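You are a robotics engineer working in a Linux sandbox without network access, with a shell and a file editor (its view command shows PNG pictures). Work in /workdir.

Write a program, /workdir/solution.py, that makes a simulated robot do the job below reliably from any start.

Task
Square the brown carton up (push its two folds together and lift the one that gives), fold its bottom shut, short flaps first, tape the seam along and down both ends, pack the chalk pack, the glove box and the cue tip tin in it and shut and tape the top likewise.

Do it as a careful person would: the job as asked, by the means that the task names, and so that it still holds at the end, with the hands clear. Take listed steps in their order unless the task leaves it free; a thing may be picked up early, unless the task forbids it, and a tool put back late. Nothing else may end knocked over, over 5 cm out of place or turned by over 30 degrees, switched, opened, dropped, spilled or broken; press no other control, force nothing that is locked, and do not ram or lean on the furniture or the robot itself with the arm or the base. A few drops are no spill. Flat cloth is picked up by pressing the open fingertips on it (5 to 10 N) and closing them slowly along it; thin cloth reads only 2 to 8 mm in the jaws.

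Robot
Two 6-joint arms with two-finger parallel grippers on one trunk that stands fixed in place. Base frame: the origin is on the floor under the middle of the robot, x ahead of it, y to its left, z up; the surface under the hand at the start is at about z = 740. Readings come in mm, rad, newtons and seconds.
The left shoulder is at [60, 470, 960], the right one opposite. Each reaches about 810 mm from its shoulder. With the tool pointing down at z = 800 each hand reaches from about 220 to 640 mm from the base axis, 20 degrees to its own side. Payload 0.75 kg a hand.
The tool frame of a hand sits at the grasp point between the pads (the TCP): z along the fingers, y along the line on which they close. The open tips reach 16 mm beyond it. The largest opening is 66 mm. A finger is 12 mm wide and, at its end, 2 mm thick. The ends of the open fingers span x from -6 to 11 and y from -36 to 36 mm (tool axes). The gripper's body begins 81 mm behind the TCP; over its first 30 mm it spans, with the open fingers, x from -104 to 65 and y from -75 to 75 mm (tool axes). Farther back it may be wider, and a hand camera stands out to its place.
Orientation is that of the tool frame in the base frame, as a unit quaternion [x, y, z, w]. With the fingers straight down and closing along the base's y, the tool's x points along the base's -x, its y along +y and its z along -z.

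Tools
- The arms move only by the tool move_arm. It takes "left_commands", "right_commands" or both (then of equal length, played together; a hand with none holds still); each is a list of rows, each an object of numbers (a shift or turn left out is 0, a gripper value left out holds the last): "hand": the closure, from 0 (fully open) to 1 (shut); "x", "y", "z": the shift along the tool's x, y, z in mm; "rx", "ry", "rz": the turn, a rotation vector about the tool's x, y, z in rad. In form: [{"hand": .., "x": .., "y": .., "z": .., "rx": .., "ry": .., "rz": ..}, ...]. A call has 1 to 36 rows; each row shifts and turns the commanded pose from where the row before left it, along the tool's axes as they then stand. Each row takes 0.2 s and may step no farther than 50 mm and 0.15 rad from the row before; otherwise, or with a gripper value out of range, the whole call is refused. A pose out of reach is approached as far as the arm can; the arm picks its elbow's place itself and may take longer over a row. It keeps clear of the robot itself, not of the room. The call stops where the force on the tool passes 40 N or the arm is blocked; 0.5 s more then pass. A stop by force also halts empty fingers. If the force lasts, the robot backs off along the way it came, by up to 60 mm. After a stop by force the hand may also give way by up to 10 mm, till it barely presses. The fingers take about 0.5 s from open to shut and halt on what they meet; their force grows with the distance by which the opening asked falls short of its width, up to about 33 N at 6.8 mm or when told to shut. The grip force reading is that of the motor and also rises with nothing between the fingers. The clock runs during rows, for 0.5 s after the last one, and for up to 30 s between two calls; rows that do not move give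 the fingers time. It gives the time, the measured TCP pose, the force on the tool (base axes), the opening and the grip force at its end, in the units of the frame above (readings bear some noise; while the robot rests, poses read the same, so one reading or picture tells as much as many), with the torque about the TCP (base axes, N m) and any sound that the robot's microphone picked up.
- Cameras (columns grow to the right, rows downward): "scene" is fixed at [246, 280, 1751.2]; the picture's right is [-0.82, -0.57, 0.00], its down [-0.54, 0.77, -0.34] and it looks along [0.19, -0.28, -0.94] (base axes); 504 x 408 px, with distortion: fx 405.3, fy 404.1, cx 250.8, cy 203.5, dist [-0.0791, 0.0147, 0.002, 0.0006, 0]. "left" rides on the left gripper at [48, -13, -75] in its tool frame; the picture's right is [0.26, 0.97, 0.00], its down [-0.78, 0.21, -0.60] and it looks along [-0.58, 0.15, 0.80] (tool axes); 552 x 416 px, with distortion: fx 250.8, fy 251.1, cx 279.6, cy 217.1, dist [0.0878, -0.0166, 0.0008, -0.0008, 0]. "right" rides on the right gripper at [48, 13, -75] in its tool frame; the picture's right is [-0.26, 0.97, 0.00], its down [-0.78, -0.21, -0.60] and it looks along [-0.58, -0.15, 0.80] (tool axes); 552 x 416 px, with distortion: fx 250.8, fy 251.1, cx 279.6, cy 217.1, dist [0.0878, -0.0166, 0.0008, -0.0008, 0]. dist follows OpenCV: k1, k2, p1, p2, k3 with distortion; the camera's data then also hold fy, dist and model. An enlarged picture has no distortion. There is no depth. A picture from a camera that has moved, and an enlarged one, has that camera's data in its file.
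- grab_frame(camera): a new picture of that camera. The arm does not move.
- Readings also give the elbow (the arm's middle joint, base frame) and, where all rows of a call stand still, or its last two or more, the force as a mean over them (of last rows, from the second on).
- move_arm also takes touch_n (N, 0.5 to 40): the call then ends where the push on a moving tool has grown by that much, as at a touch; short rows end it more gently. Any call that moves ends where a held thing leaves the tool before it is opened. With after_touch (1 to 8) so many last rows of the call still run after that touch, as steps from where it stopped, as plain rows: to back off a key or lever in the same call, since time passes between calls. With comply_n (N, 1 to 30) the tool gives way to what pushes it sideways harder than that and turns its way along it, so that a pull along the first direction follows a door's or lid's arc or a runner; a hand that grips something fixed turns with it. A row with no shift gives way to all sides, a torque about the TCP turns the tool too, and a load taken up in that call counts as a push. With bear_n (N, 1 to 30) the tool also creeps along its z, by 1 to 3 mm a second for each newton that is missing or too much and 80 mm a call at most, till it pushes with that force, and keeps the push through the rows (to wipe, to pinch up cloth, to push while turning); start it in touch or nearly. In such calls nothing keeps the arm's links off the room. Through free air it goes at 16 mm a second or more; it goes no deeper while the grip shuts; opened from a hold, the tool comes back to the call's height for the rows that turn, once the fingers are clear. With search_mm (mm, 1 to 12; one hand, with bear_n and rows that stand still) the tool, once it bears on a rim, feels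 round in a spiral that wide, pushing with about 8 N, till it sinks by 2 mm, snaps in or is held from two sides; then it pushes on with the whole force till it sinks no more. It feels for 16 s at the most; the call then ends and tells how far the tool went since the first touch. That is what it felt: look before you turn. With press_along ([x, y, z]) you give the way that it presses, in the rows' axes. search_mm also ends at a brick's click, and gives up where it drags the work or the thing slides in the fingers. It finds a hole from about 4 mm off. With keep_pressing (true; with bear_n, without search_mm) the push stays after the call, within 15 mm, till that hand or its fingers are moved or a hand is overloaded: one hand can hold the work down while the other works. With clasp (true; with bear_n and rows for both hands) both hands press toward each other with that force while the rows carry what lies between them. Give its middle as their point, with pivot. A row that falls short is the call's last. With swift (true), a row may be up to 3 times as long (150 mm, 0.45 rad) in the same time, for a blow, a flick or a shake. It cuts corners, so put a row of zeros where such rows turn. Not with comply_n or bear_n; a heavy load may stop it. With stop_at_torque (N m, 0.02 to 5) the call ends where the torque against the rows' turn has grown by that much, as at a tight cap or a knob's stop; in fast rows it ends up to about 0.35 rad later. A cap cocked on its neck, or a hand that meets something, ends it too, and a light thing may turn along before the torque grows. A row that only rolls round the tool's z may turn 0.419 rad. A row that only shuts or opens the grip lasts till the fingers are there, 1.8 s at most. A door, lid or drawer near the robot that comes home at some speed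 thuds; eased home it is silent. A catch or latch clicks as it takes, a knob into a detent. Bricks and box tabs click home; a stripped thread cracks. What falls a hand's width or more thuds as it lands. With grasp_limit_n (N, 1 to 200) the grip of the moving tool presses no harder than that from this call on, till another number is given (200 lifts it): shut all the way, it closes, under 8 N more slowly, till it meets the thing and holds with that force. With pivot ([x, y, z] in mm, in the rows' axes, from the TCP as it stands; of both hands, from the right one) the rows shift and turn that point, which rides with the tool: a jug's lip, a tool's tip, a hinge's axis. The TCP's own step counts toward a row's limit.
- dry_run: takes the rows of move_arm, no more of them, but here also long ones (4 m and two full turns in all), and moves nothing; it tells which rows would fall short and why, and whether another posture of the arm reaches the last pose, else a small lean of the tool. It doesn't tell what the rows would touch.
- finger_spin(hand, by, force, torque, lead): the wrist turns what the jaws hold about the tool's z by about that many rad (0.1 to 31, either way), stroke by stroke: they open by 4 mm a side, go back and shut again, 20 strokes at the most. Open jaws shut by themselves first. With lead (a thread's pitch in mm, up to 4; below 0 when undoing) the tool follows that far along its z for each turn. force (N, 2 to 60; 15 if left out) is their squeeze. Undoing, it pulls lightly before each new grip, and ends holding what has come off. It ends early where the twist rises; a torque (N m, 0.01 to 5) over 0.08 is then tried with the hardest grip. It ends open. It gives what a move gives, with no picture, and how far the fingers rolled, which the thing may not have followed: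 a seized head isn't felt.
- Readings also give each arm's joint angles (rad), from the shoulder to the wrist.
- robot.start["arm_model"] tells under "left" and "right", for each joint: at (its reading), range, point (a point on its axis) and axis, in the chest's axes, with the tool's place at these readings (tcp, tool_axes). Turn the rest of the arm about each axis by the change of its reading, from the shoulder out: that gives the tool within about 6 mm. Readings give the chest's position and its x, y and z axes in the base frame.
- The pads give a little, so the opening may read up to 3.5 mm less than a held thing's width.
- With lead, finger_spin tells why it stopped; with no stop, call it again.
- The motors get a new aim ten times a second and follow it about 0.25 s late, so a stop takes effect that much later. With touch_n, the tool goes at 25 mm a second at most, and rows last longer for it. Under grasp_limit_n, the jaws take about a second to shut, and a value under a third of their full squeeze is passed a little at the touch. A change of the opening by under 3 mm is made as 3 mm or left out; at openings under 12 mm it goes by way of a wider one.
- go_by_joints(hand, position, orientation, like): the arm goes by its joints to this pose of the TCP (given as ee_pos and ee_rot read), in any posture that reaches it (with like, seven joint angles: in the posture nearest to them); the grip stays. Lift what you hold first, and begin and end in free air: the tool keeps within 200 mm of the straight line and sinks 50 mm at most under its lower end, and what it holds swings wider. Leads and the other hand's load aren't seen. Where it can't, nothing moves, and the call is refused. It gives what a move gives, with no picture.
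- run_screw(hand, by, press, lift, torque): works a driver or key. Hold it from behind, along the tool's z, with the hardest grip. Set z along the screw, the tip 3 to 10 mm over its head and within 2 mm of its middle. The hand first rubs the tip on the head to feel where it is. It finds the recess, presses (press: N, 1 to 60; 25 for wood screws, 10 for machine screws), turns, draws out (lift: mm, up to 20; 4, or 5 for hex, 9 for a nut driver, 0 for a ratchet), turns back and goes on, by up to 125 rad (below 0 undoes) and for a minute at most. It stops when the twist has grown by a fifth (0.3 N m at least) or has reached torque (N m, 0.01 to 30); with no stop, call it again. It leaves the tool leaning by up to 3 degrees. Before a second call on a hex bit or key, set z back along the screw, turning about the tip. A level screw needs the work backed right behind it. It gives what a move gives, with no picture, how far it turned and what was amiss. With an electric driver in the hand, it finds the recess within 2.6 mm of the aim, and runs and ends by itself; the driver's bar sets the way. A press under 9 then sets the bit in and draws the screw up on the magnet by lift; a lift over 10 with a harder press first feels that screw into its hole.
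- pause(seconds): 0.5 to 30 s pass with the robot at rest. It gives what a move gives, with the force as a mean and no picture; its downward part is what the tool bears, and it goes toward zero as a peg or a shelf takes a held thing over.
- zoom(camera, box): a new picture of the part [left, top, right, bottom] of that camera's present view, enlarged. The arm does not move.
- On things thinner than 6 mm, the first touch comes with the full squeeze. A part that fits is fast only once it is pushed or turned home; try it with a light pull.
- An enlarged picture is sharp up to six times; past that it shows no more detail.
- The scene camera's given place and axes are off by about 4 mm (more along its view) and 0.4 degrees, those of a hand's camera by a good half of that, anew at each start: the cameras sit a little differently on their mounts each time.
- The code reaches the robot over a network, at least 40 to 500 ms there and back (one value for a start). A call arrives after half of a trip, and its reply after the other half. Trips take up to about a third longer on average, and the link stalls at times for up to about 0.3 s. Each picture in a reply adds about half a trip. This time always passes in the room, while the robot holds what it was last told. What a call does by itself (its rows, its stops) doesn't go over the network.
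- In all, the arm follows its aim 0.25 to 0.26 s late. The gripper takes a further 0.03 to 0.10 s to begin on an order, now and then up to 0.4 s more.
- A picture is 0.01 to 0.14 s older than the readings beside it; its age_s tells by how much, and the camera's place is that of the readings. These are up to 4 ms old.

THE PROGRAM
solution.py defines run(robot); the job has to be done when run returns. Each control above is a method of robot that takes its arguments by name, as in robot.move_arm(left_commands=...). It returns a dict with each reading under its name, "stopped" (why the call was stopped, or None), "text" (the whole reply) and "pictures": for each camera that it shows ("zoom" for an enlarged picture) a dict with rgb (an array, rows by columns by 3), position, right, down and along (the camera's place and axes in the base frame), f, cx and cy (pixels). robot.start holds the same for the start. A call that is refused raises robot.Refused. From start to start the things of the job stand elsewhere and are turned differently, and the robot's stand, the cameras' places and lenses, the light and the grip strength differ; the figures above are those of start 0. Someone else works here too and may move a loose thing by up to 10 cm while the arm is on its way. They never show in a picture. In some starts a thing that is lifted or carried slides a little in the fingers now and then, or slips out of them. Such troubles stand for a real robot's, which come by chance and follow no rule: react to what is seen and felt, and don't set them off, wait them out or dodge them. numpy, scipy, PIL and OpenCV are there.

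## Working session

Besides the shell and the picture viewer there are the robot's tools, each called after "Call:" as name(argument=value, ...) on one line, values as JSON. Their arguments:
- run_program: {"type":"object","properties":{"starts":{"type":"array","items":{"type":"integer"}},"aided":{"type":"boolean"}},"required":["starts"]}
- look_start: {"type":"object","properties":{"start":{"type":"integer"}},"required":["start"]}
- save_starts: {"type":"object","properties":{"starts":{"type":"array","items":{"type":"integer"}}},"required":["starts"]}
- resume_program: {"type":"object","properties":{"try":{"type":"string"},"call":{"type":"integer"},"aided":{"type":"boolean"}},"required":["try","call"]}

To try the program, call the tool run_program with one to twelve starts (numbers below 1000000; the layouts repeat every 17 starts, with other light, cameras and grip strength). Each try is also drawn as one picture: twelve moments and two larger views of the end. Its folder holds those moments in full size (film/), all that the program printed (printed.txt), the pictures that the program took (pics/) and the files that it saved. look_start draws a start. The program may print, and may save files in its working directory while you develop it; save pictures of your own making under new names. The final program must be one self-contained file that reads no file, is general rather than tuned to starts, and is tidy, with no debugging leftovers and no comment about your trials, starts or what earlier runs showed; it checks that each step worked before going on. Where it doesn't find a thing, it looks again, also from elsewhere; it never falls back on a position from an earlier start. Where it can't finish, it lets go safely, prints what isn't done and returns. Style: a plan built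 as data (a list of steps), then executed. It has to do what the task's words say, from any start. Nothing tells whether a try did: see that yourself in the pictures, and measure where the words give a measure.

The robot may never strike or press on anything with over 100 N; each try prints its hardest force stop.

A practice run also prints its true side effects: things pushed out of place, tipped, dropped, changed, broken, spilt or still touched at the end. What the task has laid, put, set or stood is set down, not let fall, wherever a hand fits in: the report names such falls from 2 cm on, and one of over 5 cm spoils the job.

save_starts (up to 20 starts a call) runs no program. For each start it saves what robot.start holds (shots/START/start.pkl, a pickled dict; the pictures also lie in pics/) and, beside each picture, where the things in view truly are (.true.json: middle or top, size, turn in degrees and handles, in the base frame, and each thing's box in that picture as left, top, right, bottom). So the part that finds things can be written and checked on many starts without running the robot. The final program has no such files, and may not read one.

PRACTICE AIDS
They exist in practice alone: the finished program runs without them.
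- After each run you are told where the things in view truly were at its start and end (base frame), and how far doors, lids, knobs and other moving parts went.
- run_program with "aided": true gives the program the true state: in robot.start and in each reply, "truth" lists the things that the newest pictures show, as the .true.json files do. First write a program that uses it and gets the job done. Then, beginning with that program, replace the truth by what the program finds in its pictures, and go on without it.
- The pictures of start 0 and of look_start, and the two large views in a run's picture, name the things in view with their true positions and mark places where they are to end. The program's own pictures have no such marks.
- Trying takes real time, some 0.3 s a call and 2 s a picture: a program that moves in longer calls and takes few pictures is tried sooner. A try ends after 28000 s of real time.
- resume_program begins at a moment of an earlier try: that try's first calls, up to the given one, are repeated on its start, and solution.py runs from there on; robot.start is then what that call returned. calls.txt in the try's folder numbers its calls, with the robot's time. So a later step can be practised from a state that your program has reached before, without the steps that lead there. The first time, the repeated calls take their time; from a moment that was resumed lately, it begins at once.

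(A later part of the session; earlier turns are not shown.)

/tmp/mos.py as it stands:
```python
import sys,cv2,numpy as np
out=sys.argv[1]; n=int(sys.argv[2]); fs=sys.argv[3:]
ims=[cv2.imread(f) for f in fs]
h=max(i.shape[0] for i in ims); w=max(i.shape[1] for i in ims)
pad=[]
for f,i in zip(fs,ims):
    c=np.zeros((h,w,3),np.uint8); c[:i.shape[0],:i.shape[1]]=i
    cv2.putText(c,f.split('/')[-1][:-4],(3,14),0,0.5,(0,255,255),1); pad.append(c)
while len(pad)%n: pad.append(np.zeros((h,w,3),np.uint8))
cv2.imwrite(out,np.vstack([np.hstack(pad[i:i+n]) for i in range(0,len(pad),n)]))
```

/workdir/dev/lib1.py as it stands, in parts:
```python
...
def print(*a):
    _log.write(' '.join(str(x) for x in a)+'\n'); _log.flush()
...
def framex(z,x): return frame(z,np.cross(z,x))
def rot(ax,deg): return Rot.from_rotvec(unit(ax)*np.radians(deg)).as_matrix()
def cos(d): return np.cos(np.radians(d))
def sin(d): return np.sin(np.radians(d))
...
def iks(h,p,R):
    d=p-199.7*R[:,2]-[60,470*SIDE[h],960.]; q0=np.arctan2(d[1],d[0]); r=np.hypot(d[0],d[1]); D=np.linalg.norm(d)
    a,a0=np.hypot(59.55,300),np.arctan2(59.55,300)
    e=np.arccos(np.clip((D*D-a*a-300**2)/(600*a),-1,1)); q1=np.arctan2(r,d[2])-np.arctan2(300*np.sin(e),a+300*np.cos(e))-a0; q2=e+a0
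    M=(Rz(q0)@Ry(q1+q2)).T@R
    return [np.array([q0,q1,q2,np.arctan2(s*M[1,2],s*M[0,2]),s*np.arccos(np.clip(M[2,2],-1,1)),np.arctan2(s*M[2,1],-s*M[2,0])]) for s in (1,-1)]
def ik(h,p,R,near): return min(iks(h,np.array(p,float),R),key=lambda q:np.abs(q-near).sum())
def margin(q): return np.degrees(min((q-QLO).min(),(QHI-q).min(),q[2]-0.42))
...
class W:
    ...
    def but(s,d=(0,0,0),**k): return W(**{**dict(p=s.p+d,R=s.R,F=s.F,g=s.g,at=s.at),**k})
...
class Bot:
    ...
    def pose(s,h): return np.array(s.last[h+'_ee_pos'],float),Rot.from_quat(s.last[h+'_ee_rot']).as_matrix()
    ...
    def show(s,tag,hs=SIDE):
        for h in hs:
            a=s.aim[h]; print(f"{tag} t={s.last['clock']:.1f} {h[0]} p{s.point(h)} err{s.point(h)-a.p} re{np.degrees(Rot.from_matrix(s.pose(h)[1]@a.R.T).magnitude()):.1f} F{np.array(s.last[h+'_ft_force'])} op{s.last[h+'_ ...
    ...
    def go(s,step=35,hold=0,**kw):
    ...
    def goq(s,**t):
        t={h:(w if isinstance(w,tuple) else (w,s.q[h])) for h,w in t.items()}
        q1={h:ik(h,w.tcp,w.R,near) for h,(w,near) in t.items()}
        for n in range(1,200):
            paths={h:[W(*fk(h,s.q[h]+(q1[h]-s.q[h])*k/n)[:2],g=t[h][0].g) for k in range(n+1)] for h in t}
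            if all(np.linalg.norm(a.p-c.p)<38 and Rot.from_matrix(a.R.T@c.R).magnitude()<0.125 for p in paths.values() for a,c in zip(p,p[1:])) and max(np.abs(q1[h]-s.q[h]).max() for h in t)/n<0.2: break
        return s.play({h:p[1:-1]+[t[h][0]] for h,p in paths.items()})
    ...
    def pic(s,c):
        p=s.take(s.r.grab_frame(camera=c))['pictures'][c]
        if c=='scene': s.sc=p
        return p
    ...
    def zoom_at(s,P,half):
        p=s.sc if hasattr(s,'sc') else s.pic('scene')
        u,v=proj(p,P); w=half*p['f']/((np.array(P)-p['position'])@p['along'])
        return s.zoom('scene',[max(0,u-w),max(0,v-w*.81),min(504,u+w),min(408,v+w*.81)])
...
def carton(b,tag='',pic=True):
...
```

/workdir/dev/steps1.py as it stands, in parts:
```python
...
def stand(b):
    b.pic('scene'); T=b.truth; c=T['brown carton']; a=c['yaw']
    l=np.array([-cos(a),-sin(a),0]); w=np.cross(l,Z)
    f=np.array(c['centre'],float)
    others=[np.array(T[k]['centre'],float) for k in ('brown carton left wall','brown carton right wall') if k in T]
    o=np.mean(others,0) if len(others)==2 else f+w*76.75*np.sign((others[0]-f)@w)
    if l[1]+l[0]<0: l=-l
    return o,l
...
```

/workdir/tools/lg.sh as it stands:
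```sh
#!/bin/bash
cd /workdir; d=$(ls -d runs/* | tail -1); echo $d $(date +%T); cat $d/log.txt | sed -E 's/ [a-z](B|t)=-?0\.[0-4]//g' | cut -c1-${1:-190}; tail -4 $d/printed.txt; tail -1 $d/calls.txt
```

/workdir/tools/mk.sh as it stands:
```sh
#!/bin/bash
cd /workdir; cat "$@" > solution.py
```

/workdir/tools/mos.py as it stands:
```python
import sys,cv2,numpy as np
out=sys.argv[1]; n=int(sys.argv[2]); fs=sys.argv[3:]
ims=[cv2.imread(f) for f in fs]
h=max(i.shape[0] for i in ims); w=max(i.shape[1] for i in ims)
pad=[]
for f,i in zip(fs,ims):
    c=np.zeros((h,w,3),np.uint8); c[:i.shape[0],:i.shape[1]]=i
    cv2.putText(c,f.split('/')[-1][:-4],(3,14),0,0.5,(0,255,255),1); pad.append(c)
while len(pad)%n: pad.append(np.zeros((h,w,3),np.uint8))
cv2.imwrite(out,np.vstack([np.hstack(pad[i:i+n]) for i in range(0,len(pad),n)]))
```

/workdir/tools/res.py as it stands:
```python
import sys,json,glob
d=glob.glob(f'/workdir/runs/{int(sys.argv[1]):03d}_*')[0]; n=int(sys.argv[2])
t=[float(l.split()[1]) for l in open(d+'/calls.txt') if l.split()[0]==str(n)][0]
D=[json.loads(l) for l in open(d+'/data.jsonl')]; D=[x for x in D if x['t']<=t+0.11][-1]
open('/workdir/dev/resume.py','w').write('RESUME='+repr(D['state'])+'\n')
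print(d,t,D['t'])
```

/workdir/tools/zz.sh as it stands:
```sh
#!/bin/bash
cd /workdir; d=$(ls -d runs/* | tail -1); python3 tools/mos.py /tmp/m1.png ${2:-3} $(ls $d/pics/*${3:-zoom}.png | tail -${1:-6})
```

View /tmp/m0.png

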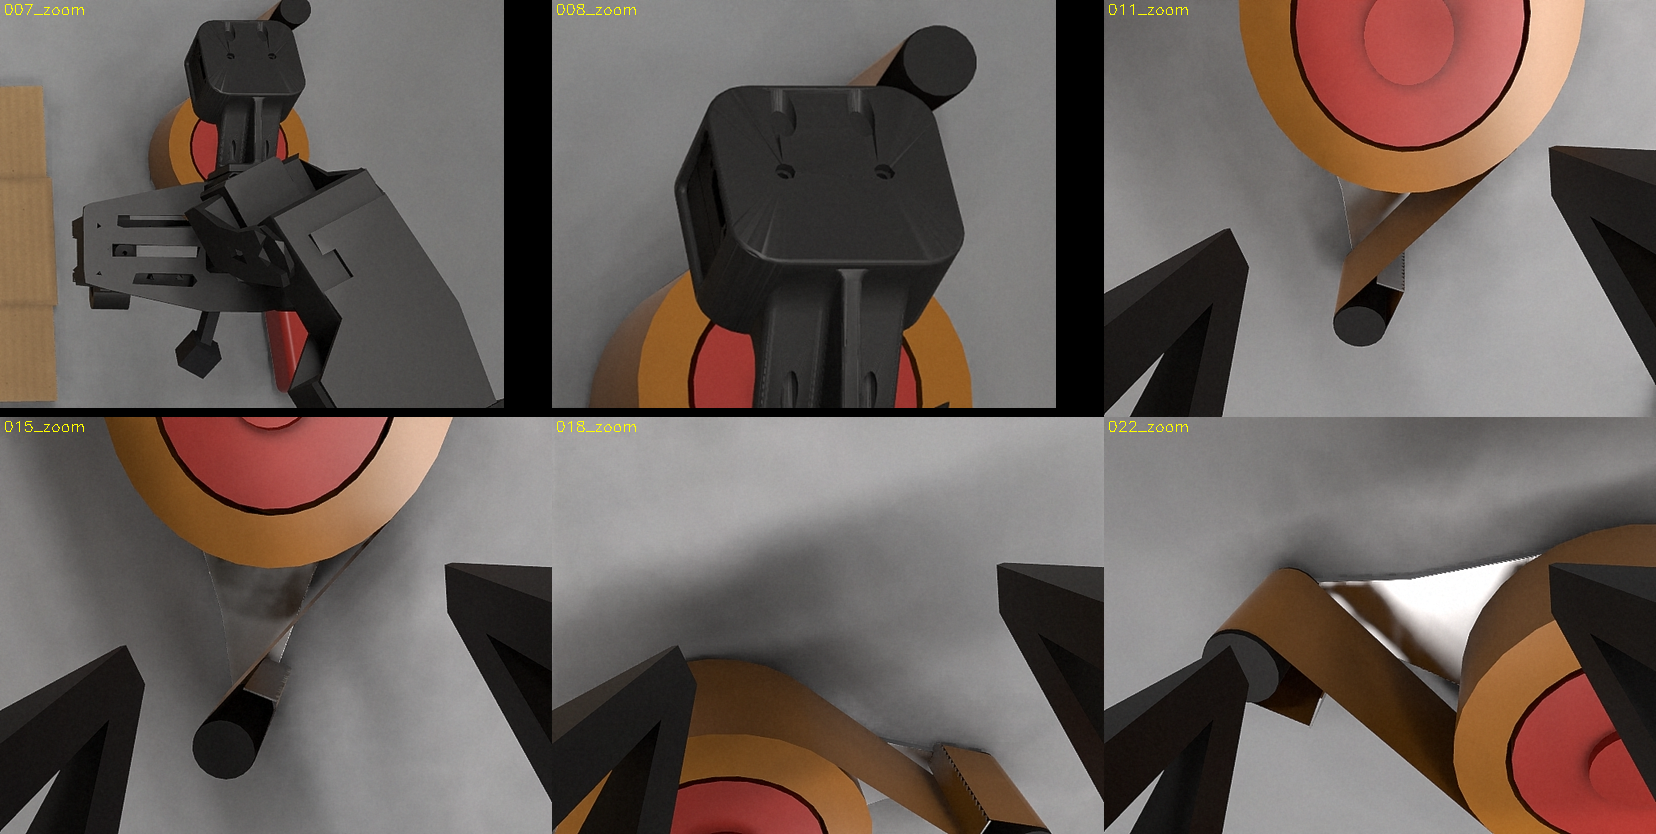

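View /tmp/m1.png

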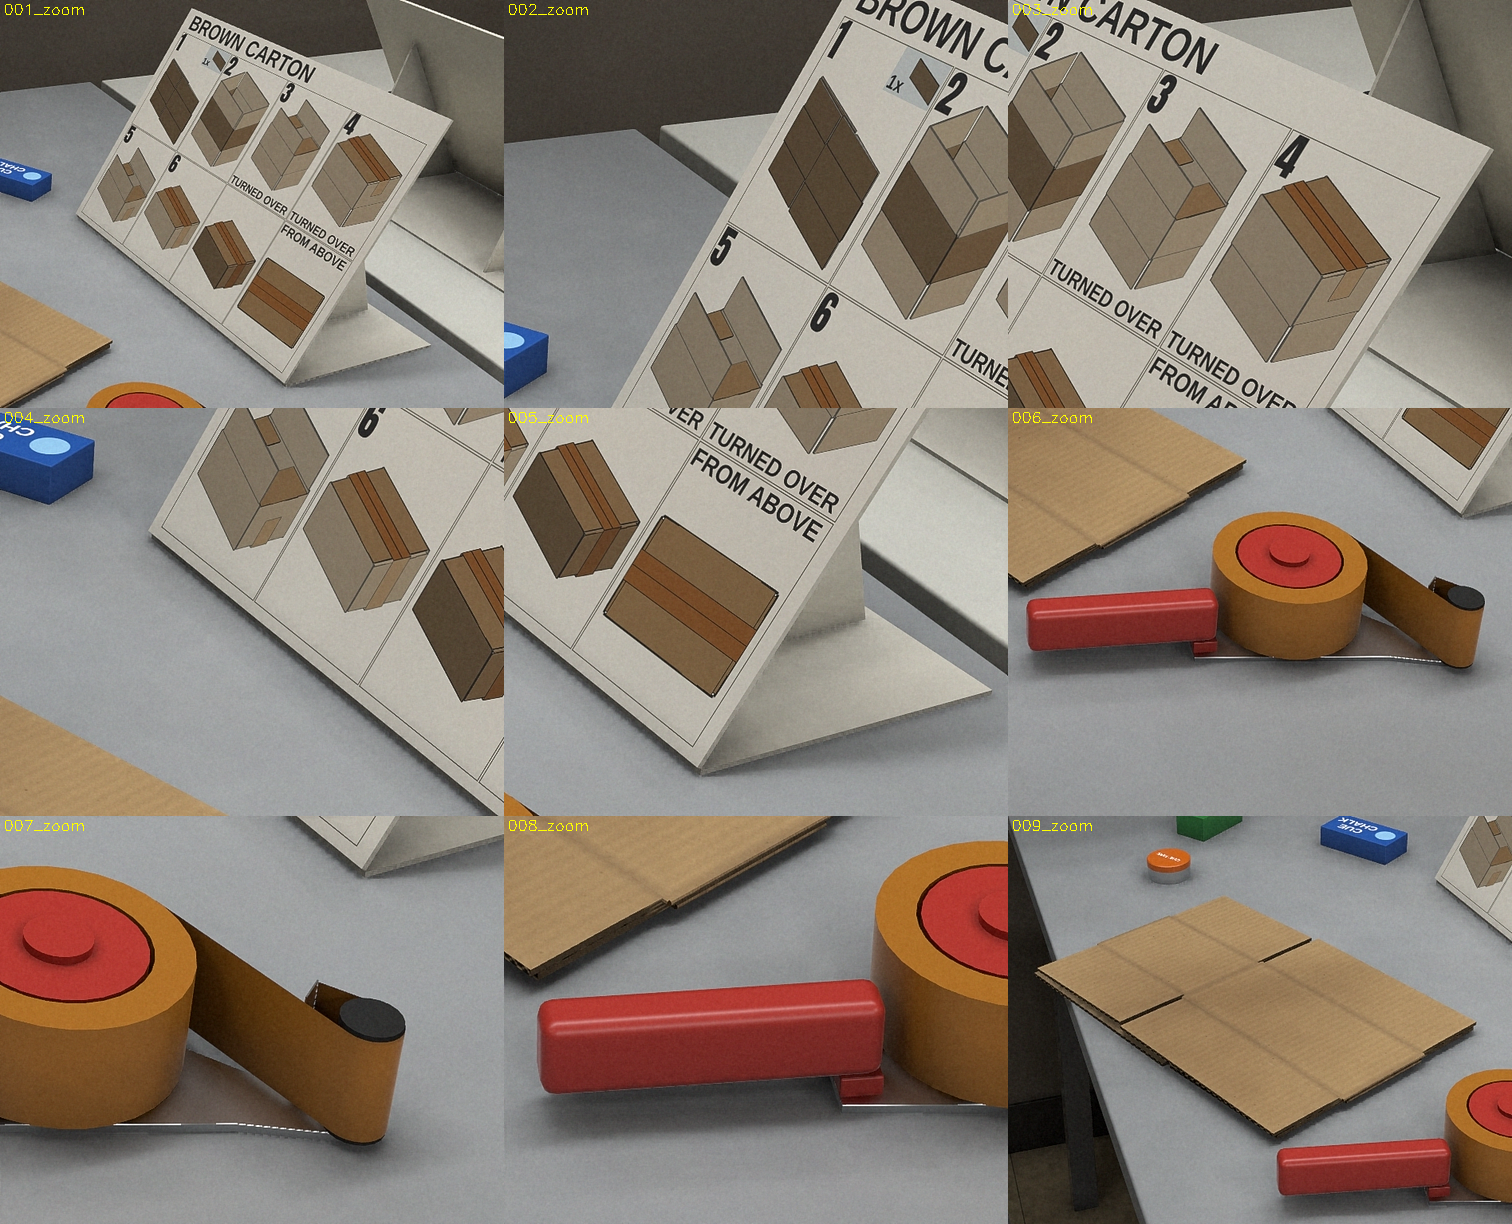

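```bash
cd /workdir && cat > dev/gun1.py <<'EOF'
def gun_tool(b):
    b.pic('scene'); g=b.truth['red tape gun']; p,R=b.pose('right')
    c=R.T@(np.array(g['centre'])-p); h=R.T@(np.array(g['handles'][0])-p); d=c-h
    dl=np.degrees(np.arctan2(d[2],-d[0]))+1.4; sw=np.degrees(np.arcsin(d[1]/np.linalg.norm(d)))-10.5
    G=np.array([[-cos(dl),0,sin(dl)],[0,1,0],[-sin(dl),0,-cos(dl)]]).T
    G=G@rot(Z,sw); b.mem['G']=G; b.mem['roller']=c+G@[142,-51,0]
    print(f'gun droop {dl:.1f} swing {sw:.1f} roller',b.mem['roller'],'op',b.last['right_opening'])
def gp(b,p,l,lean,F=(0,0,0)):
    u=-Z*cos(lean)+l*sin(lean); w=np.cross(l,Z); Rg=np.column_stack([u,np.cross(w,u),w])
    return W(p,Rg@b.mem['G'].T,F,1,b.mem['roller'])
def names(b): print([k for k in b.truth if 'carton' not in k or 'tape' in k])
EOF
cat > dev/e16.py <<'EOF'
def run(robot):
    b=Bot(robot); carton(b)
    o,l=stand(b); o[2]=920.5; w=np.cross(Z,l); gun_tool(b)
    hold=lambda z,F:W(o-l*20+Z*z,framex(l*sin(30)-Z*cos(30),l*1.),-Z*F,0,(-5,0,16))
    b.goq(left=hold(75,0),right=(gp(b,o+l*160+Z*40,l,0),np.array([0.3,0.5,1.5,1.6,1.2,1.2]))); gun_tool(b)
    b.go(left=[hold(45,0),hold(20,10),hold(0,18)],step=8); carton(b,'held'); b.show(''); b.zoom_at(o,250)
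    o,l=stand(b); o[2]=920.5
    P=lambda s,z:o+l*s+Z*z
    b.go(right=[gp(b,P(145,-50),l,0),gp(b,P(125.5,-50),l,0),gp(b,P(125.5,-50),l,0,-l*5)],step=[20,6,6]); carton(b,'wall'); b.show(''); gun_tool(b); b.zoom_at(P(100,0),150)
    b.go(right=gp(b,P(125.5,0),l,0,-l*5),step=6); carton(b,'corner'); b.show(''); gun_tool(b); b.zoom_at(P(100,0),150)
    b.go(right=[gp(b,P(113.5+12*cos(a),12*sin(a)),l,0,-(l*cos(a)+Z*sin(a))*(5+a/18)) for a in (30,60,90)]+[gp(b,P(60,12),l,0,-Z*10)],step=6); carton(b,'top'); b.show(''); gun_tool(b); b.zoom_at(P(100,0),150); names(b)
EOF
python3 tools/res.py 25 63 && tools/mk.sh dev/lib1.py dev/resume.py dev/steps1.py dev/gun1.py dev/e16.py
```

```text
/workdir/runs/025_start8 119.9 119.7
```

Call:
resume_program(try="025_start8", call=63, aided=true)

```text
start 8: the program crashed; ended at 121 s after 3 calls; force stops 0; side effects: tape gun is still touched; picture: runs/026_start8/film.png
truly, at the start (base frame, mm): chalk pack middle [616.0, 193.0, 753.0], turned -109.0 degrees; brown carton inside top [410.0, -55.0, 818.0], turned -90.0 degrees; glove box middle [497.0, 154.0, 756.0], turned -129.0 degrees; cue tip tin middle [409.0, 254.0, 752.0], turned 49.0 degrees; brown carton back bottom flap middle [366.0, -205.0, 751.0], turned to 0.0 degrees (shut 90.0, open 0.0); brown carton front bottom flap middle [366.0, -55.0, 742.0], turned to 0.0 degrees (shut 90.0, open 0.0); brown carton right bottom flap middle [370.0, -240.0, 744.0], turned to -0.0 degrees (shut 90.0, open 0.0); brown carton left bottom flap middle [370.0, -20.0, 748.0], turned to 0.0 degrees (shut 90.0, open 0.0); brown carton back wall middle [455.0, -205.0, 751.0], turned to 178.0 degrees (shut 90.0, open 0.0); brown carton right wall middle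 [455.0, -240.0, 744.0], turned to 2.0 degrees (shut 90.0, open 0.0); brown carton left wall middle [455.0, -20.0, 748.0], turned to 2.0 degrees (shut 90.0, open 0.0); brown carton back top flap middle [544.0, -205.0, 751.0], turned to 0.0 degrees (shut 90.0, open 0.0); brown carton right top flap middle [540.0, -240.0, 744.0], turned to -0.0 degrees (shut 90.0, open 0.0); brown carton front top flap middle [544.0, -55.0, 742.0], turned to 0.0 degrees (shut 90.0, open 0.0); brown carton left top flap middle [540.0, -20.0, 748.0], turned to 0.0 degrees (shut 90.0, open 0.0)
truly, at the end (base frame, mm): brown carton middle [403.0, -103.0, 866.0], turned -2.0 degrees; chalk pack middle [616.0, 193.0, 753.0], turned -109.0 degrees; glove box middle [497.0, 154.0, 756.0], turned -129.0 degrees; red tape gun middle [486.0, -462.0, 1006.0], turned 5.0 degrees; brown carton back bottom flap middle [414.0, 24.0, 944.0], turned to 44.4 degrees (shut 90.0, open 0.0); brown carton back wall middle [415.0, 50.0, 866.0], turned to 92.5 degrees (shut 90.0, open 0.0); brown carton left bottom flap middle [335.0, -25.0, 914.0], turned to 89.1 degrees (shut 90.0, open 0.0); brown carton front bottom flap middle [404.0, -75.0, 943.0], turned to 46.8 degrees (shut 90.0, open 0.0); brown carton left wall middle [297.0, -22.0, 866.0], turned to 87.5 degrees (shut 90.0, open 0.0); brown carton right top flap middle [521.0, -30.0, 782.0], turned to -0.0 degrees (shut 90.0, open 0.0); brown carton left top flap middle [297.0, -22.0, 782.0], turned to -0.0 degrees (shut 90.0, open 0.0); brown carton front top flap middle [403.0, -103.0, 778.0], turned to -0.3 degrees (shut 90.0, open 0.0)
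truly, parts that move: brown carton back bottom flap turns from 90 (shut) to 0 (open) degrees: 0 at the start, 0 to 78 on the way, 44.4 at the end; brown carton front bottom flap turns from 90 (shut) to 0 (open) degrees: 0 at the start, -1.8 to 82 on the way, 46.8 at the end; brown carton right bottom flap turns from 90 (shut) to 0 (open) degrees: -0 at the start, -0 to 149.2 on the way, 88.7 at the end; brown carton left bottom flap turns from 90 (shut) to 0 (open) degrees: 0 at the start, 0 to 149.9 on the way, 89.1 at the end; brown carton back wall turns from 90 (shut) to 0 (open) degrees: 178 at the start, 91.9 to 178 on the way, 92.5 at the end; brown carton right wall turns from 90 (shut) to 0 (open) degrees: 2 at the start, 2 to 88.1 on the way, 87.5 at the end; brown carton left wall turns from 90 (shut) to 0 (open) degrees: 2 at the start, 2 to 88.1 on the way, 87.5 at the end; brown carton back top flap turns from 90 (shut) to 0 (open) degrees: 0 at the start, -0.9 to 1.6 on the way, 1.4 at the end
Traceback (most recent call last):
  File "solution.py", line 239, in run
    b.goq(left=hold(75,0),right=(gp(b,o+l*160+Z*40,l,0),np.array([0.3,0.5,1.5,1.6,1.2,1.2]))); gun_tool(b)
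    ~~~~~^^^^^^^^^^^^^^^^^^^^^^^^^^^^^^^^^^^^^^^^^^^^^^^^^^^^^^^^^^^^^^^^^^^^^^^^^^^^^^^^^^^^
  File "solution.py", line 105, in goq
    return s.play({h:p[1:-1]+[t[h][0]] for h,p in paths.items()})
           ~~~~~~^^^^^^^^^^^^^^^^^^^^^^^^^^^^^^^^^^^^^^^^^^^^^^^^
  File "solution.py", line 79, in play
    r=s.take(s.r.move_arm(**{h+'_commands':[s.row(h,p[min(i,len(p)-1)]) for i in range(i0,min(n,i0+36))] for h,p in paths.items()},**kw))
                                            ~~~~~^^^^^^^^^^^^^^^^^^^^^^
  File "solution.py", line 65, in row
    if margin(q)<0 or np.abs(q-s.q[h]).max()>0.7: raise RuntimeError(f'{h} cannot reach {w.tcp} q={np.degrees(q)} from {np.degrees(s.q[h])}')
                                                  ^^^^^^^^^^^^^^^^^^^^^^^^^^^^^^^^^^^^^^^^^^^^^^^^^^^^^^^^^^^^^^^^^^^^^^^^^^^^^^^^^^^^^^^^^^^
RuntimeError: right cannot reach [ 583.5 -103.4 1114. ] q=[ 22.2  46.8  22.5  46.2  79.2 106.1] from [20.8 44.5 26.2 43.7 79.5 99.8]
```

```bash
cd /workdir && tools/lg.sh 220; tools/zz.sh 4 2
```

```text
runs/026_start8 13:17:29
 C[403.0, -103.0, 866.0] yaw-2.0 tilt90 bB=44.4 fB=46.8 lB=89.1 rB=88.7 bW=92.5 lW=87.5 rW=87.5
gun droop 25.9 swing -0.4 roller [-173.5  -35.    77.1] op 21.8
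  File "solution.py", line 65, in row
    if margin(q)<0 or np.abs(q-s.q[h]).max()>0.7: raise RuntimeError(f'{h} cannot reach {w.tcp} q={np.degrees(q)} from {np.degrees(s.q[h])}')
                                                  ^^^^^^^^^^^^^^^^^^^^^^^^^^^^^^^^^^^^^^^^^^^^^^^^^^^^^^^^^^^^^^^^^^^^^^^^^^^^^^^^^^^^^^^^^^^
RuntimeError: right cannot reach [ 583.5 -103.4 1114. ] q=[ 22.2  46.8  22.5  46.2  79.2 106.1] from [20.8 44.5 26.2 43.7 79.5 99.8]
66 120.5 s grab_framels: cannot access 'runs/026_start8/pics/*zoom.png': No such file or directory
Traceback (most recent call last):
  File "/workdir/tools/mos.py", line 4, in <module>
    h=max(i.shape[0] for i in ims); w=max(i.shape[1] for i in ims)
ValueError: max() iterable argument is empty
```

View /tmp/m1.png

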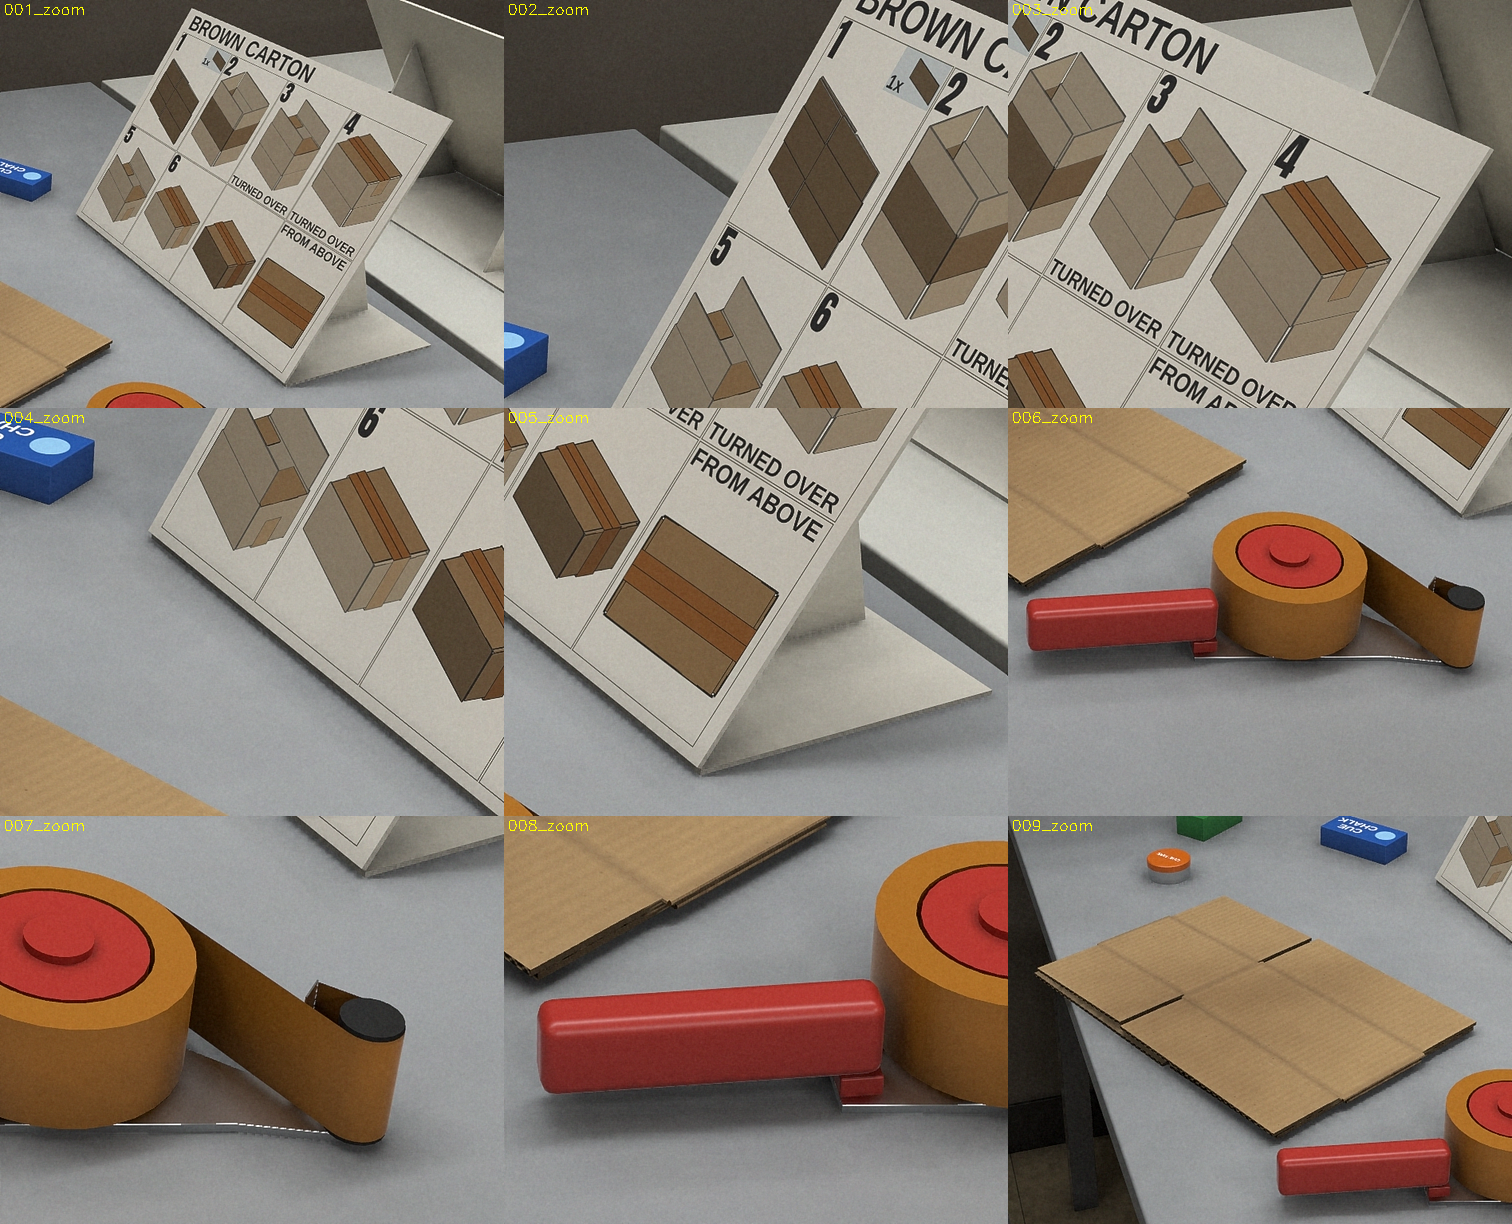

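```bash
cd /workdir && cat > /tmp/k.py <<'EOF'
import os; os.chdir('/tmp')
exec(open('/workdir/dev/lib1.py').read()); del print
exec(open('/workdir/dev/gun1.py').read())
class B: mem={}
b=B(); dl=28; b.mem['G']=np.array([[-cos(dl),0,sin(dl)],[0,1,0],[-sin(dl),0,-cos(dl)]]).T; b.mem['roller']=np.array([-170,-35,82.])
o=np.array([409,-26.5,920.5]); l=np.array([cos(-2),sin(-2),0])
for s,z,lean in ((140,20,12),(140,20,20),(140,-50,8),(125,-50,8),(125,0,8),(113,12,10),(0,12,20),(-113,12,30),(-125,0,55),(-125,-50,55),(-125,-50,70)):
    w=gp(b,o+l*s+Z*z,l,lean); q=ik('right',w.tcp,w.R,np.array([0.3,0.5,1.5,1.6,1.2,1.2])); print(s,z,lean,w.tcp,np.degrees(q),round(margin(q)))
EOF
python3 /tmp/k.py
```

```text
140 20 12 [ 544.2  -23.8 1132.3] [ 30.5  41.3  33.6  49.6  65.2 110.6] 10
140 20 20 [ 517.6  -22.9 1129.7] [33.  29.9 54.9 51.8 53.5 96.9] 31
140 -50 8 [ 557.6  -24.3 1062.1] [ 29.4  43.6  42.9  55.4  60.9 102.8] 19
125 -50 8 [ 542.6  -23.8 1062.1] [ 30.3  39.4  50.4  56.7  58.3 100.2] 26
125 0 8 [ 542.6  -23.8 1112.1] [ 30.3  41.2  37.6  51.9  64.8 110.3] 14
113 12 10 [ 523.9  -23.1 1124.3] [ 31.6  35.2  46.   51.9  61.4 107.5] 22
0 12 20 [ 377.7  -18.  1121.7] [44.7  7.1 90.7 55.5 36.3 92.1] 63
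-113 12 30 [ 232.4  -12.9 1113.3] [ 67.1  -8.4 112.1  28.   11.8 116.9] 58
-125 0 55 [ 150.   -10.  1057.3] [ 88.6  -5.8 126.6  61.  -26.7  70.4] 51
-125 -50 55 [ 150.   -10.  1007.3] [ 88.6   0.4 131.   46.  -33.1  87.6] 47
-125 -50 70 [119.2  -9.  967.9] [ 96.9  10.8 133.4  45.7 -53.2  82.8] 45
```

```bash
cd /workdir && sed -i 's/gp(b,o+l\*160+Z\*40,l,0)/gp(b,o+l*145+Z*25,l,18)/; s/,l,0)/,l,8)/g; s/,l,0,/,l,8,/g' dev/e16.py && tools/mk.sh dev/lib1.py dev/resume.py dev/steps1.py dev/gun1.py dev/e16.py
```

```text
(no output)
```

Call:
resume_program(try="025_start8", call=63, aided=true)

```text
start 8: the program ran to its end; ended at 140 s after 21 calls; force stops 0; side effects: carton back bottom is still touched; carton front bottom is still touched; tape gun is still touched; picture: runs/027_start8/film.png
truly, at the start (base frame, mm): chalk pack middle [616.0, 193.0, 753.0], turned -109.0 degrees; brown carton inside top [410.0, -55.0, 818.0], turned -90.0 degrees; glove box middle [497.0, 154.0, 756.0], turned -129.0 degrees; cue tip tin middle [409.0, 254.0, 752.0], turned 49.0 degrees; brown carton back bottom flap middle [366.0, -205.0, 751.0], turned to 0.0 degrees (shut 90.0, open 0.0); brown carton front bottom flap middle [366.0, -55.0, 742.0], turned to 0.0 degrees (shut 90.0, open 0.0); brown carton right bottom flap middle [370.0, -240.0, 744.0], turned to -0.0 degrees (shut 90.0, open 0.0); brown carton left bottom flap middle [370.0, -20.0, 748.0], turned to 0.0 degrees (shut 90.0, open 0.0); brown carton back wall middle [455.0, -205.0, 751.0], turned to 178.0 degrees (shut 90.0, open 0.0); brown carton right wall middle [455.0, -240.0, 744.0], turned to 2.0 degrees (shut 90.0, open 0.0); brown carton left wall middle [455.0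, -20.0, 748.0], turned to 2.0 degrees (shut 90.0, open 0.0); brown carton back top flap middle [544.0, -205.0, 751.0], turned to 0.0 degrees (shut 90.0, open 0.0); brown carton right top flap middle [540.0, -240.0, 744.0], turned to -0.0 degrees (shut 90.0, open 0.0); brown carton front top flap middle [544.0, -55.0, 742.0], turned to 0.0 degrees (shut 90.0, open 0.0); brown carton left top flap middle [540.0, -20.0, 748.0], turned to 0.0 degrees (shut 90.0, open 0.0)
truly, at the end (base frame, mm): brown carton middle [400.0, -104.0, 866.0], turned -2.0 degrees; chalk pack middle [616.0, 193.0, 753.0], turned -109.0 degrees; brown carton inside top [403.0, -28.0, 911.0], turned -2.0 degrees; glove box middle [497.0, 154.0, 756.0], turned -129.0 degrees; cue tip tin middle [409.0, 254.0, 752.0], turned 49.0 degrees; brown carton front bottom flap middle [402.0, -66.0, 918.0], turned to 87.9 degrees (shut 90.0, open 0.0); brown carton back bottom flap middle [411.0, 11.0, 917.0], turned to 90.3 degrees (shut 90.0, open 0.0); brown carton left bottom flap middle [333.0, -26.0, 913.0], turned to 90.0 degrees (shut 90.0, open 0.0); red tape gun middle [536.0, -49.0, 1057.0], turned -8.0 degrees; brown carton right bottom flap middle [480.0, -29.0, 913.0], turned to 90.0 degrees (shut 90.0, open 0.0); brown carton back wall middle [413.0, 49.0, 866.0], turned to 92.6 degrees (shut 90.0, open 0.0); brown carton left wall middle [295.0, -23.0, 866.0], turned to 87.4 degrees (shut 90.0, open 0.0); brown carton right wall middle [518.0, -32.0, 866.0], turned to 87.4 degrees (shut 90.0, open 0.0); brown carton front top flap middle [400.0, -104.0, 778.0], turned to 0.7 degrees (shut 90.0, open 0.0); brown carton back top flap middle [413.0, 48.0, 778.0], turned to 0.8 degrees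 (shut 90.0, open 0.0); brown carton left top flap middle [295.0, -23.0, 781.0], turned to -0.0 degrees (shut 90.0, open 0.0)
truly, parts that move: brown carton back bottom flap turns from 90 (shut) to 0 (open) degrees: 0 at the start, 0 to 90.3 on the way, 90.3 at the end; brown carton front bottom flap turns from 90 (shut) to 0 (open) degrees: 0 at the start, 0 to 87.9 on the way, 87.9 at the end; brown carton right bottom flap turns from 90 (shut) to 0 (open) degrees: -0 at the start, -0 to 90 on the way, 90 at the end; brown carton left bottom flap turns from 90 (shut) to 0 (open) degrees: 0 at the start, 0 to 90 on the way, 90 at the end; brown carton back wall turns from 90 (shut) to 0 (open) degrees: 178 at the start, 92.5 to 178 on the way, 92.6 at the end; brown carton right wall turns from 90 (shut) to 0 (open) degrees: 2 at the start, 2 to 87.5 on the way, 87.4 at the end; brown carton left wall turns from 90 (shut) to 0 (open) degrees: 2 at the start, 2 to 87.5 on the way, 87.4 at the end; brown carton back top flap turns from 90 (shut) to 0 (open) degrees: 0 at the start, 0 to 1.5 on the way, 0.8 at the end
```

```bash
cd /workdir && tools/lg.sh 220; tools/zz.sh 4 2
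```

```text
runs/027_start8 13:19:18
 C[403.0, -103.0, 866.0] yaw-2.0 tilt90 bB=44.4 fB=46.8 lB=89.1 rB=88.7 bt=1.4 bW=92.5 lW=87.5 rW=87.5
gun droop 25.9 swing -0.4 roller [-173.5  -35.    77.1] op 21.8
gun droop 28.4 swing -0.4 roller [-168.1  -33.5   83.1] op 21.8
held C[403.0, -103.0, 866.0] yaw-2.0 tilt90 bB=90.0 fB=87.3 lB=89.7 rB=89.7 bt=1.5 ft=0.6 bW=92.6 lW=87.4 rW=87.4
 t=128.5 l p[387.1 -27.8 919.4] err[-1.9 -2.5 -1.1] re0.3 F[ 1.8 -3.4 14.4] op64.8
 t=128.5 r p[554.2 -28.7 941.5] err[ 0.3  2.3 -4. ] re0.5 F[-8.3 -5.8 -7.5] op21.8
wall C[403.0, -103.0, 866.0] yaw-2.0 tilt90 bB=90.3 fB=87.9 lB=90.0 rB=90.0 bt=1.5 ft=0.5 bW=92.6 lW=87.4 rW=87.4
 t=131.9 l p[387.1 -27.8 918.9] err[-1.9 -2.5 -1.6] re0.2 F[ 0.6 -3.4 16. ] op64.8
 t=131.9 r p[529.6 -30.4 856.3] err[ -4.8   0.4 -14.2] re2.5 F[14.   4.3 -5.5] op21.8
gun droop 28.6 swing 0.8 roller [-168.1  -29.9   84.6] op 21.8
SOUND 135.2 rip
corner C[403.0, -103.0, 866.0] yaw-2.0 tilt90 bB=90.3 fB=87.9 lB=90.0 rB=90.0 bt=1.5 ft=0.5 bW=92.6 lW=87.4 rW=87.4
 t=135.2 l p[387.  -27.9 918.9] err[-2.  -2.6 -1.6] re0.2 F[ 2.6 -5.3 16.5] op65.0
 t=135.2 r p[527.7 -28.  918.6] err[-6.7  2.9 -1.9] re2.1 F[-3.8 -5.2 -5.8] op22.0
gun droop 29.6 swing 2.3 roller [-168.   -26.    87.6] op 22.0
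SOUND 139.4 rip
top C[400.0, -104.0, 866.0] yaw-2.0 tilt90 bB=90.3 fB=87.9 lB=90.0 rB=90.0 bt=0.8 ft=0.7 bW=92.6 lW=87.4 rW=87.4
 t=139.4 l p[384.8 -28.9 919. ] err[-4.2 -3.6 -1.5] re0.5 F[-0.1 -1.9 15.3] op65.3
 t=139.4 r p[502.4 -58.2 907. ] err[ 33.5 -29.6 -25.5] re4.0 F[18.5  6.6 -1.6] op24.5
gun droop 32.6 swing 9.8 roller [-165.7    0.1   98.8] op 24.5
['glove box', 'cue tip tin', 'red tape gun', 'leaflet']
84 140.0 s zoom
```

View /tmp/m1.png

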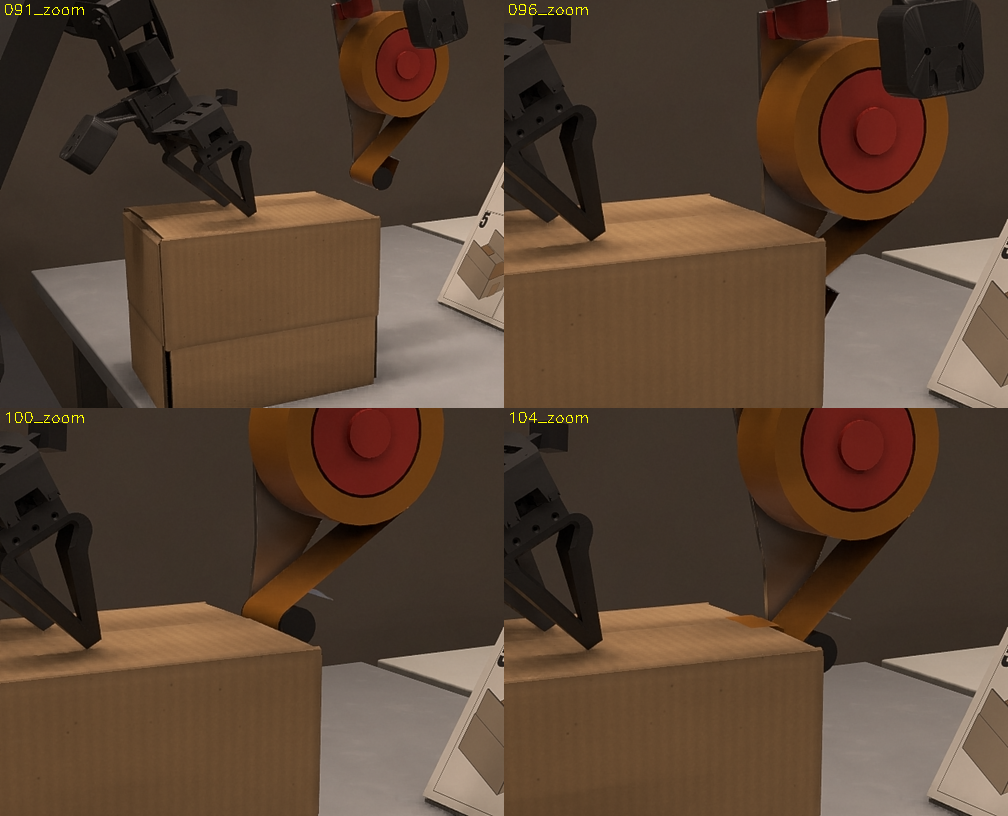

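```bash
cd /workdir && cat runs/027_start8/calls.txt | tail -22 | tr '\n' ';'; cat > dev/e17.py <<'EOF'
def run(robot):
    b=Bot(robot); carton(b)
    o,l=stand(b); o[2]=920.5; w=np.cross(Z,l)
    P=lambda s,z,y=0:o+l*s+Z*z+w*y
    def st(t,c=None):
        carton(b,t); b.show('',['right']); gun_tool(b)
        if c is not None: b.zoom_at(c,170)
    b.go(right=[gp(b,P(123,12),l,8,-l*2+Z*2),gp(b,P(113,18),l,8,-l*3+Z),gp(b,P(100,15),l,8,-l*4-Z*2)],step=6); st('over',P(80,0))
    b.go(right=[gp(b,P(90,12),l,8,-l*3-Z*10),gp(b,P(60,12),l,8,-l*3-Z*12)],step=6); st('top',P(60,0))
    side=lambda z,F,y=52:W(P(10,z,y),framex(-w*sin(45)-Z*cos(45),-w),F,1,(-5,0,16))
    a=b.aim['left']
    b.go(left=[a.but(F=(0,0,0)),a.but(Z*50,F=(0,0,0)),a.but(Z*70+w*60-l*20,F=(0,0,0))],step=[10,15,25]); st('left off',P(0,0))
    b.goq(left=side(50,(0,0,0),80)); b.go(left=[side(10,(0,0,0)),side(0,-Z*12-w)],step=[20,5]); b.show('side',['left'])
    b.go(right=[gp(b,P(-20,12),l,15,-l*3-Z*10),gp(b,P(-105,12),l,30,-l*3-Z*8)],step=8); st('near',P(-40,0))
    b.go(right=[gp(b,P(-113.5,12),l,55,-l*3-Z*4)]+[gp(b,P(-113.5-12*sin(a),12*cos(a)),l,58,(l*sin(a)-Z*cos(a))*4-3*(l*cos(a)+Z*sin(a))) for a in (30,60,90)],step=6); st('round',P(-110,-20))
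    b.go(right=gp(b,P(-125.5,-50),l,58,l*4-Z*3),step=6); st('down',P(-110,-20))
EOF
cat > /tmp/k2.py <<'EOF'
exec(open('/tmp/k.py').read().split('for s,z')[0])
w=np.cross(Z,l)
for z,y in ((50,80),(0,52)):
    a=W(o+l*10+Z*z+w*y,framex(-w*sin(45)-Z*cos(45),-w),at=(-5,0,16)); print([ (np.degrees(q),round(margin(q))) for q in iks('left',a.tcp,a.R)])
a=W(o-l*20,framex(l*sin(30)-Z*cos(30),l*1.),at=(-5,0,16)); print([ (np.degrees(q),round(margin(q))) for q in iks('left',a.tcp,a.R)])
EOF
python3 /tmp/k2.py
```

```text
63 119.9 s grab_frame;64 120.1 s grab_frame;65 120.3 s grab_frame;66 120.5 s grab_frame;67 125.4 s move_arm;68 125.5 s grab_frame;69 128.5 s move_arm;70 128.6 s grab_frame;71 128.8 s zoom;72 129.0 s grab_frame;73 131.9 s move_arm;74 132.0 s grab_frame;75 132.2 s grab_frame;76 132.5 s zoom;77 135.2 s move_arm;78 135.3 s grab_frame;79 135.5 s grab_frame;80 135.7 s zoom;81 139.4 s move_arm;82 139.6 s grab_frame;83 139.8 s grab_frame;84 140.0 s zoom;[(array([ -36.1,   22.1,   85.2,  -46.4,   53.9, -102.1]), 48), (array([-36.1,  22.1,  85.2, 133.6, -53.9,  77.9]), 41)]
[(array([-39. ,  28.4,  84.9, -49.6,  47.9, -98.5]), 42), (array([-39. ,  28.4,  84.9, 130.4, -47.9,  81.5]), 42)]
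[(array([-65.4,  41.5,  55.2,  28.2,  71.1, 110.2]), 28), (array([ -65.4,   41.5,   55.2, -151.8,  -71.1,  -69.8]), 23)]
```

```bash
cd /workdir && sed -i 's/a.but(Z\*70+w\*60-l\*20,F/a.but(Z*70+w*130-l*40,F/; s/b.goq(left=side(50,(0,0,0),80)); b.go(left=\[/b.goq(left=(side(60,(0,0,0),150),np.radians([-36,22,85,-46,54,-102]))); b.go(left=[/' dev/e17.py && python3 tools/res.py 27 80 && tools/mk.sh dev/lib1.py dev/resume.py dev/steps1.py dev/gun1.py dev/e17.py
```

```text
/workdir/runs/027_start8 135.7 135.2
```

Call:
resume_program(try="027_start8", call=80, aided=true)

```text
start 8: the program crashed; ended at 161 s after 20 calls; force stops 0; side effects: carton back bottom is still touched; tape gun is still touched; picture: runs/028_start8/film.png
truly, at the start (base frame, mm): chalk pack middle [616.0, 193.0, 753.0], turned -109.0 degrees; brown carton inside top [410.0, -55.0, 818.0], turned -90.0 degrees; glove box middle [497.0, 154.0, 756.0], turned -129.0 degrees; cue tip tin middle [409.0, 254.0, 752.0], turned 49.0 degrees; brown carton back bottom flap middle [366.0, -205.0, 751.0], turned to 0.0 degrees (shut 90.0, open 0.0); brown carton front bottom flap middle [366.0, -55.0, 742.0], turned to 0.0 degrees (shut 90.0, open 0.0); brown carton right bottom flap middle [370.0, -240.0, 744.0], turned to -0.0 degrees (shut 90.0, open 0.0); brown carton left bottom flap middle [370.0, -20.0, 748.0], turned to 0.0 degrees (shut 90.0, open 0.0); brown carton back wall middle [455.0, -205.0, 751.0], turned to 178.0 degrees (shut 90.0, open 0.0); brown carton right wall middle [455.0, -240.0, 744.0], turned to 2.0 degrees (shut 90.0, open 0.0); brown carton left wall middle [455.0, -20.0, 748.0], turned to 2.0 degrees (shut 90.0, open 0.0); brown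 carton back top flap middle [544.0, -205.0, 751.0], turned to 0.0 degrees (shut 90.0, open 0.0); brown carton right top flap middle [540.0, -240.0, 744.0], turned to -0.0 degrees (shut 90.0, open 0.0); brown carton front top flap middle [544.0, -55.0, 742.0], turned to 0.0 degrees (shut 90.0, open 0.0); brown carton left top flap middle [540.0, -20.0, 748.0], turned to 0.0 degrees (shut 90.0, open 0.0)
truly, at the end (base frame, mm): brown carton middle [403.0, -103.0, 866.0], turned -2.0 degrees; brown carton inside top [405.0, -27.0, 911.0], turned -2.0 degrees; glove box middle [497.0, 154.0, 756.0], turned -129.0 degrees; cue tip tin middle [409.0, 254.0, 752.0], turned 49.0 degrees; brown carton back bottom flap middle [413.0, 12.0, 917.0], turned to 90.3 degrees (shut 90.0, open 0.0); brown carton back wall middle [414.0, 50.0, 866.0], turned to 92.6 degrees (shut 90.0, open 0.0); red tape gun middle [261.0, -18.0, 1060.0], turned -10.0 degrees; brown carton right bottom flap middle [482.0, -28.0, 913.0], turned to 90.0 degrees (shut 90.0, open 0.0); brown carton front bottom flap middle [404.0, -65.0, 917.0], turned to 89.9 degrees (shut 90.0, open 0.0); brown carton left bottom flap middle [335.0, -26.0, 913.0], turned to 90.0 degrees (shut 90.0, open 0.0); brown carton right wall middle [520.0, -31.0, 866.0], turned to 87.4 degrees (shut 90.0, open 0.0); brown carton left wall middle [297.0, -23.0, 866.0], turned to 87.4 degrees (shut 90.0, open 0.0); brown carton back top flap middle [414.0, 49.0, 778.0], turned to 1.2 degrees (shut 90.0, open 0.0); brown carton right top flap middle [520.0, -31.0, 782.0], turned to -0.0 degrees (shut 90.0, open 0.0); brown carton left top flap middle [297.0, -23.0, 782.0], turned to -0.0 degrees (shut 90.0, open 0.0); brown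 carton front top flap middle [403.0, -103.0, 778.0], turned to 0.7 degrees (shut 90.0, open 0.0)
truly, parts that move: brown carton back bottom flap turns from 90 (shut) to 0 (open) degrees: 0 at the start, 0 to 90.3 on the way, 90.3 at the end; brown carton front bottom flap turns from 90 (shut) to 0 (open) degrees: 0 at the start, 0 to 89.9 on the way, 89.9 at the end; brown carton right bottom flap turns from 90 (shut) to 0 (open) degrees: -0 at the start, -0 to 90 on the way, 90 at the end; brown carton left bottom flap turns from 90 (shut) to 0 (open) degrees: 0 at the start, 0 to 90.1 on the way, 90 at the end; brown carton back wall turns from 90 (shut) to 0 (open) degrees: 178 at the start, 92.5 to 178 on the way, 92.6 at the end; brown carton right wall turns from 90 (shut) to 0 (open) degrees: 2 at the start, 2 to 87.5 on the way, 87.4 at the end; brown carton left wall turns from 90 (shut) to 0 (open) degrees: 2 at the start, 2 to 87.5 on the way, 87.4 at the end; brown carton back top flap turns from 90 (shut) to 0 (open) degrees: 0 at the start, 0 to 2 on the way, 1.2 at the end
Traceback (most recent call last):
  File "solution.py", line 249, in run
    b.go(right=[gp(b,P(-113.5,12),l,55,-l*3-Z*4)]+[gp(b,P(-113.5-12*sin(a),12*cos(a)),l,58,(l*sin(a)-Z*cos(a))*4-3*(l*cos(a)+Z*sin(a))) for a in (30,60,90)],step=6); st('round',P(-110,-20))
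    ~~~~^^^^^^^^^^^^^^^^^^^^^^^^^^^^^^^^^^^^^^^^^^^^^^^^^^^^^^^^^^^^^^^^^^^^^^^^^^^^^^^^^^^^^^^^^^^^^^^^^^^^^^^^^^^^^^^^^^^^^^^^^^^^^^^^^^^^^^^^^^^^^^^^^^^^^^^^^^^^
  File "solution.py", line 98, in go
    return s.play(paths,**kw)
           ~~~~~~^^^^^^^^^^^^
  File "solution.py", line 79, in play
    r=s.take(s.r.move_arm(**{h+'_commands':[s.row(h,p[min(i,len(p)-1)]) for i in range(i0,min(n,i0+36))] for h,p in paths.items()},**kw))
                                            ~~~~~^^^^^^^^^^^^^^^^^^^^^^
  File "solution.py", line 65, in row
    if margin(q)<0 or np.abs(q-s.q[h]).max()>0.7: raise RuntimeError(f'{h} cannot reach {w.tcp} q={np.degrees(q)} from {np.degrees(s.q[h])}')
                                                  ^^^^^^^^^^^^^^^^^^^^^^^^^^^^^^^^^^^^^^^^^^^^^^^^^^^^^^^^^^^^^^^^^^^^^^^^^^^^^^^^^^^^^^^^^^^
RuntimeError: right cannot reach [ 209.6  -13.3 1100.9] q=[ 73.5  -9.4 116.6 -36.5   6.6 176.2] from [ 72.1  -9.3 115.5 -16.9   7.  157.6]
```

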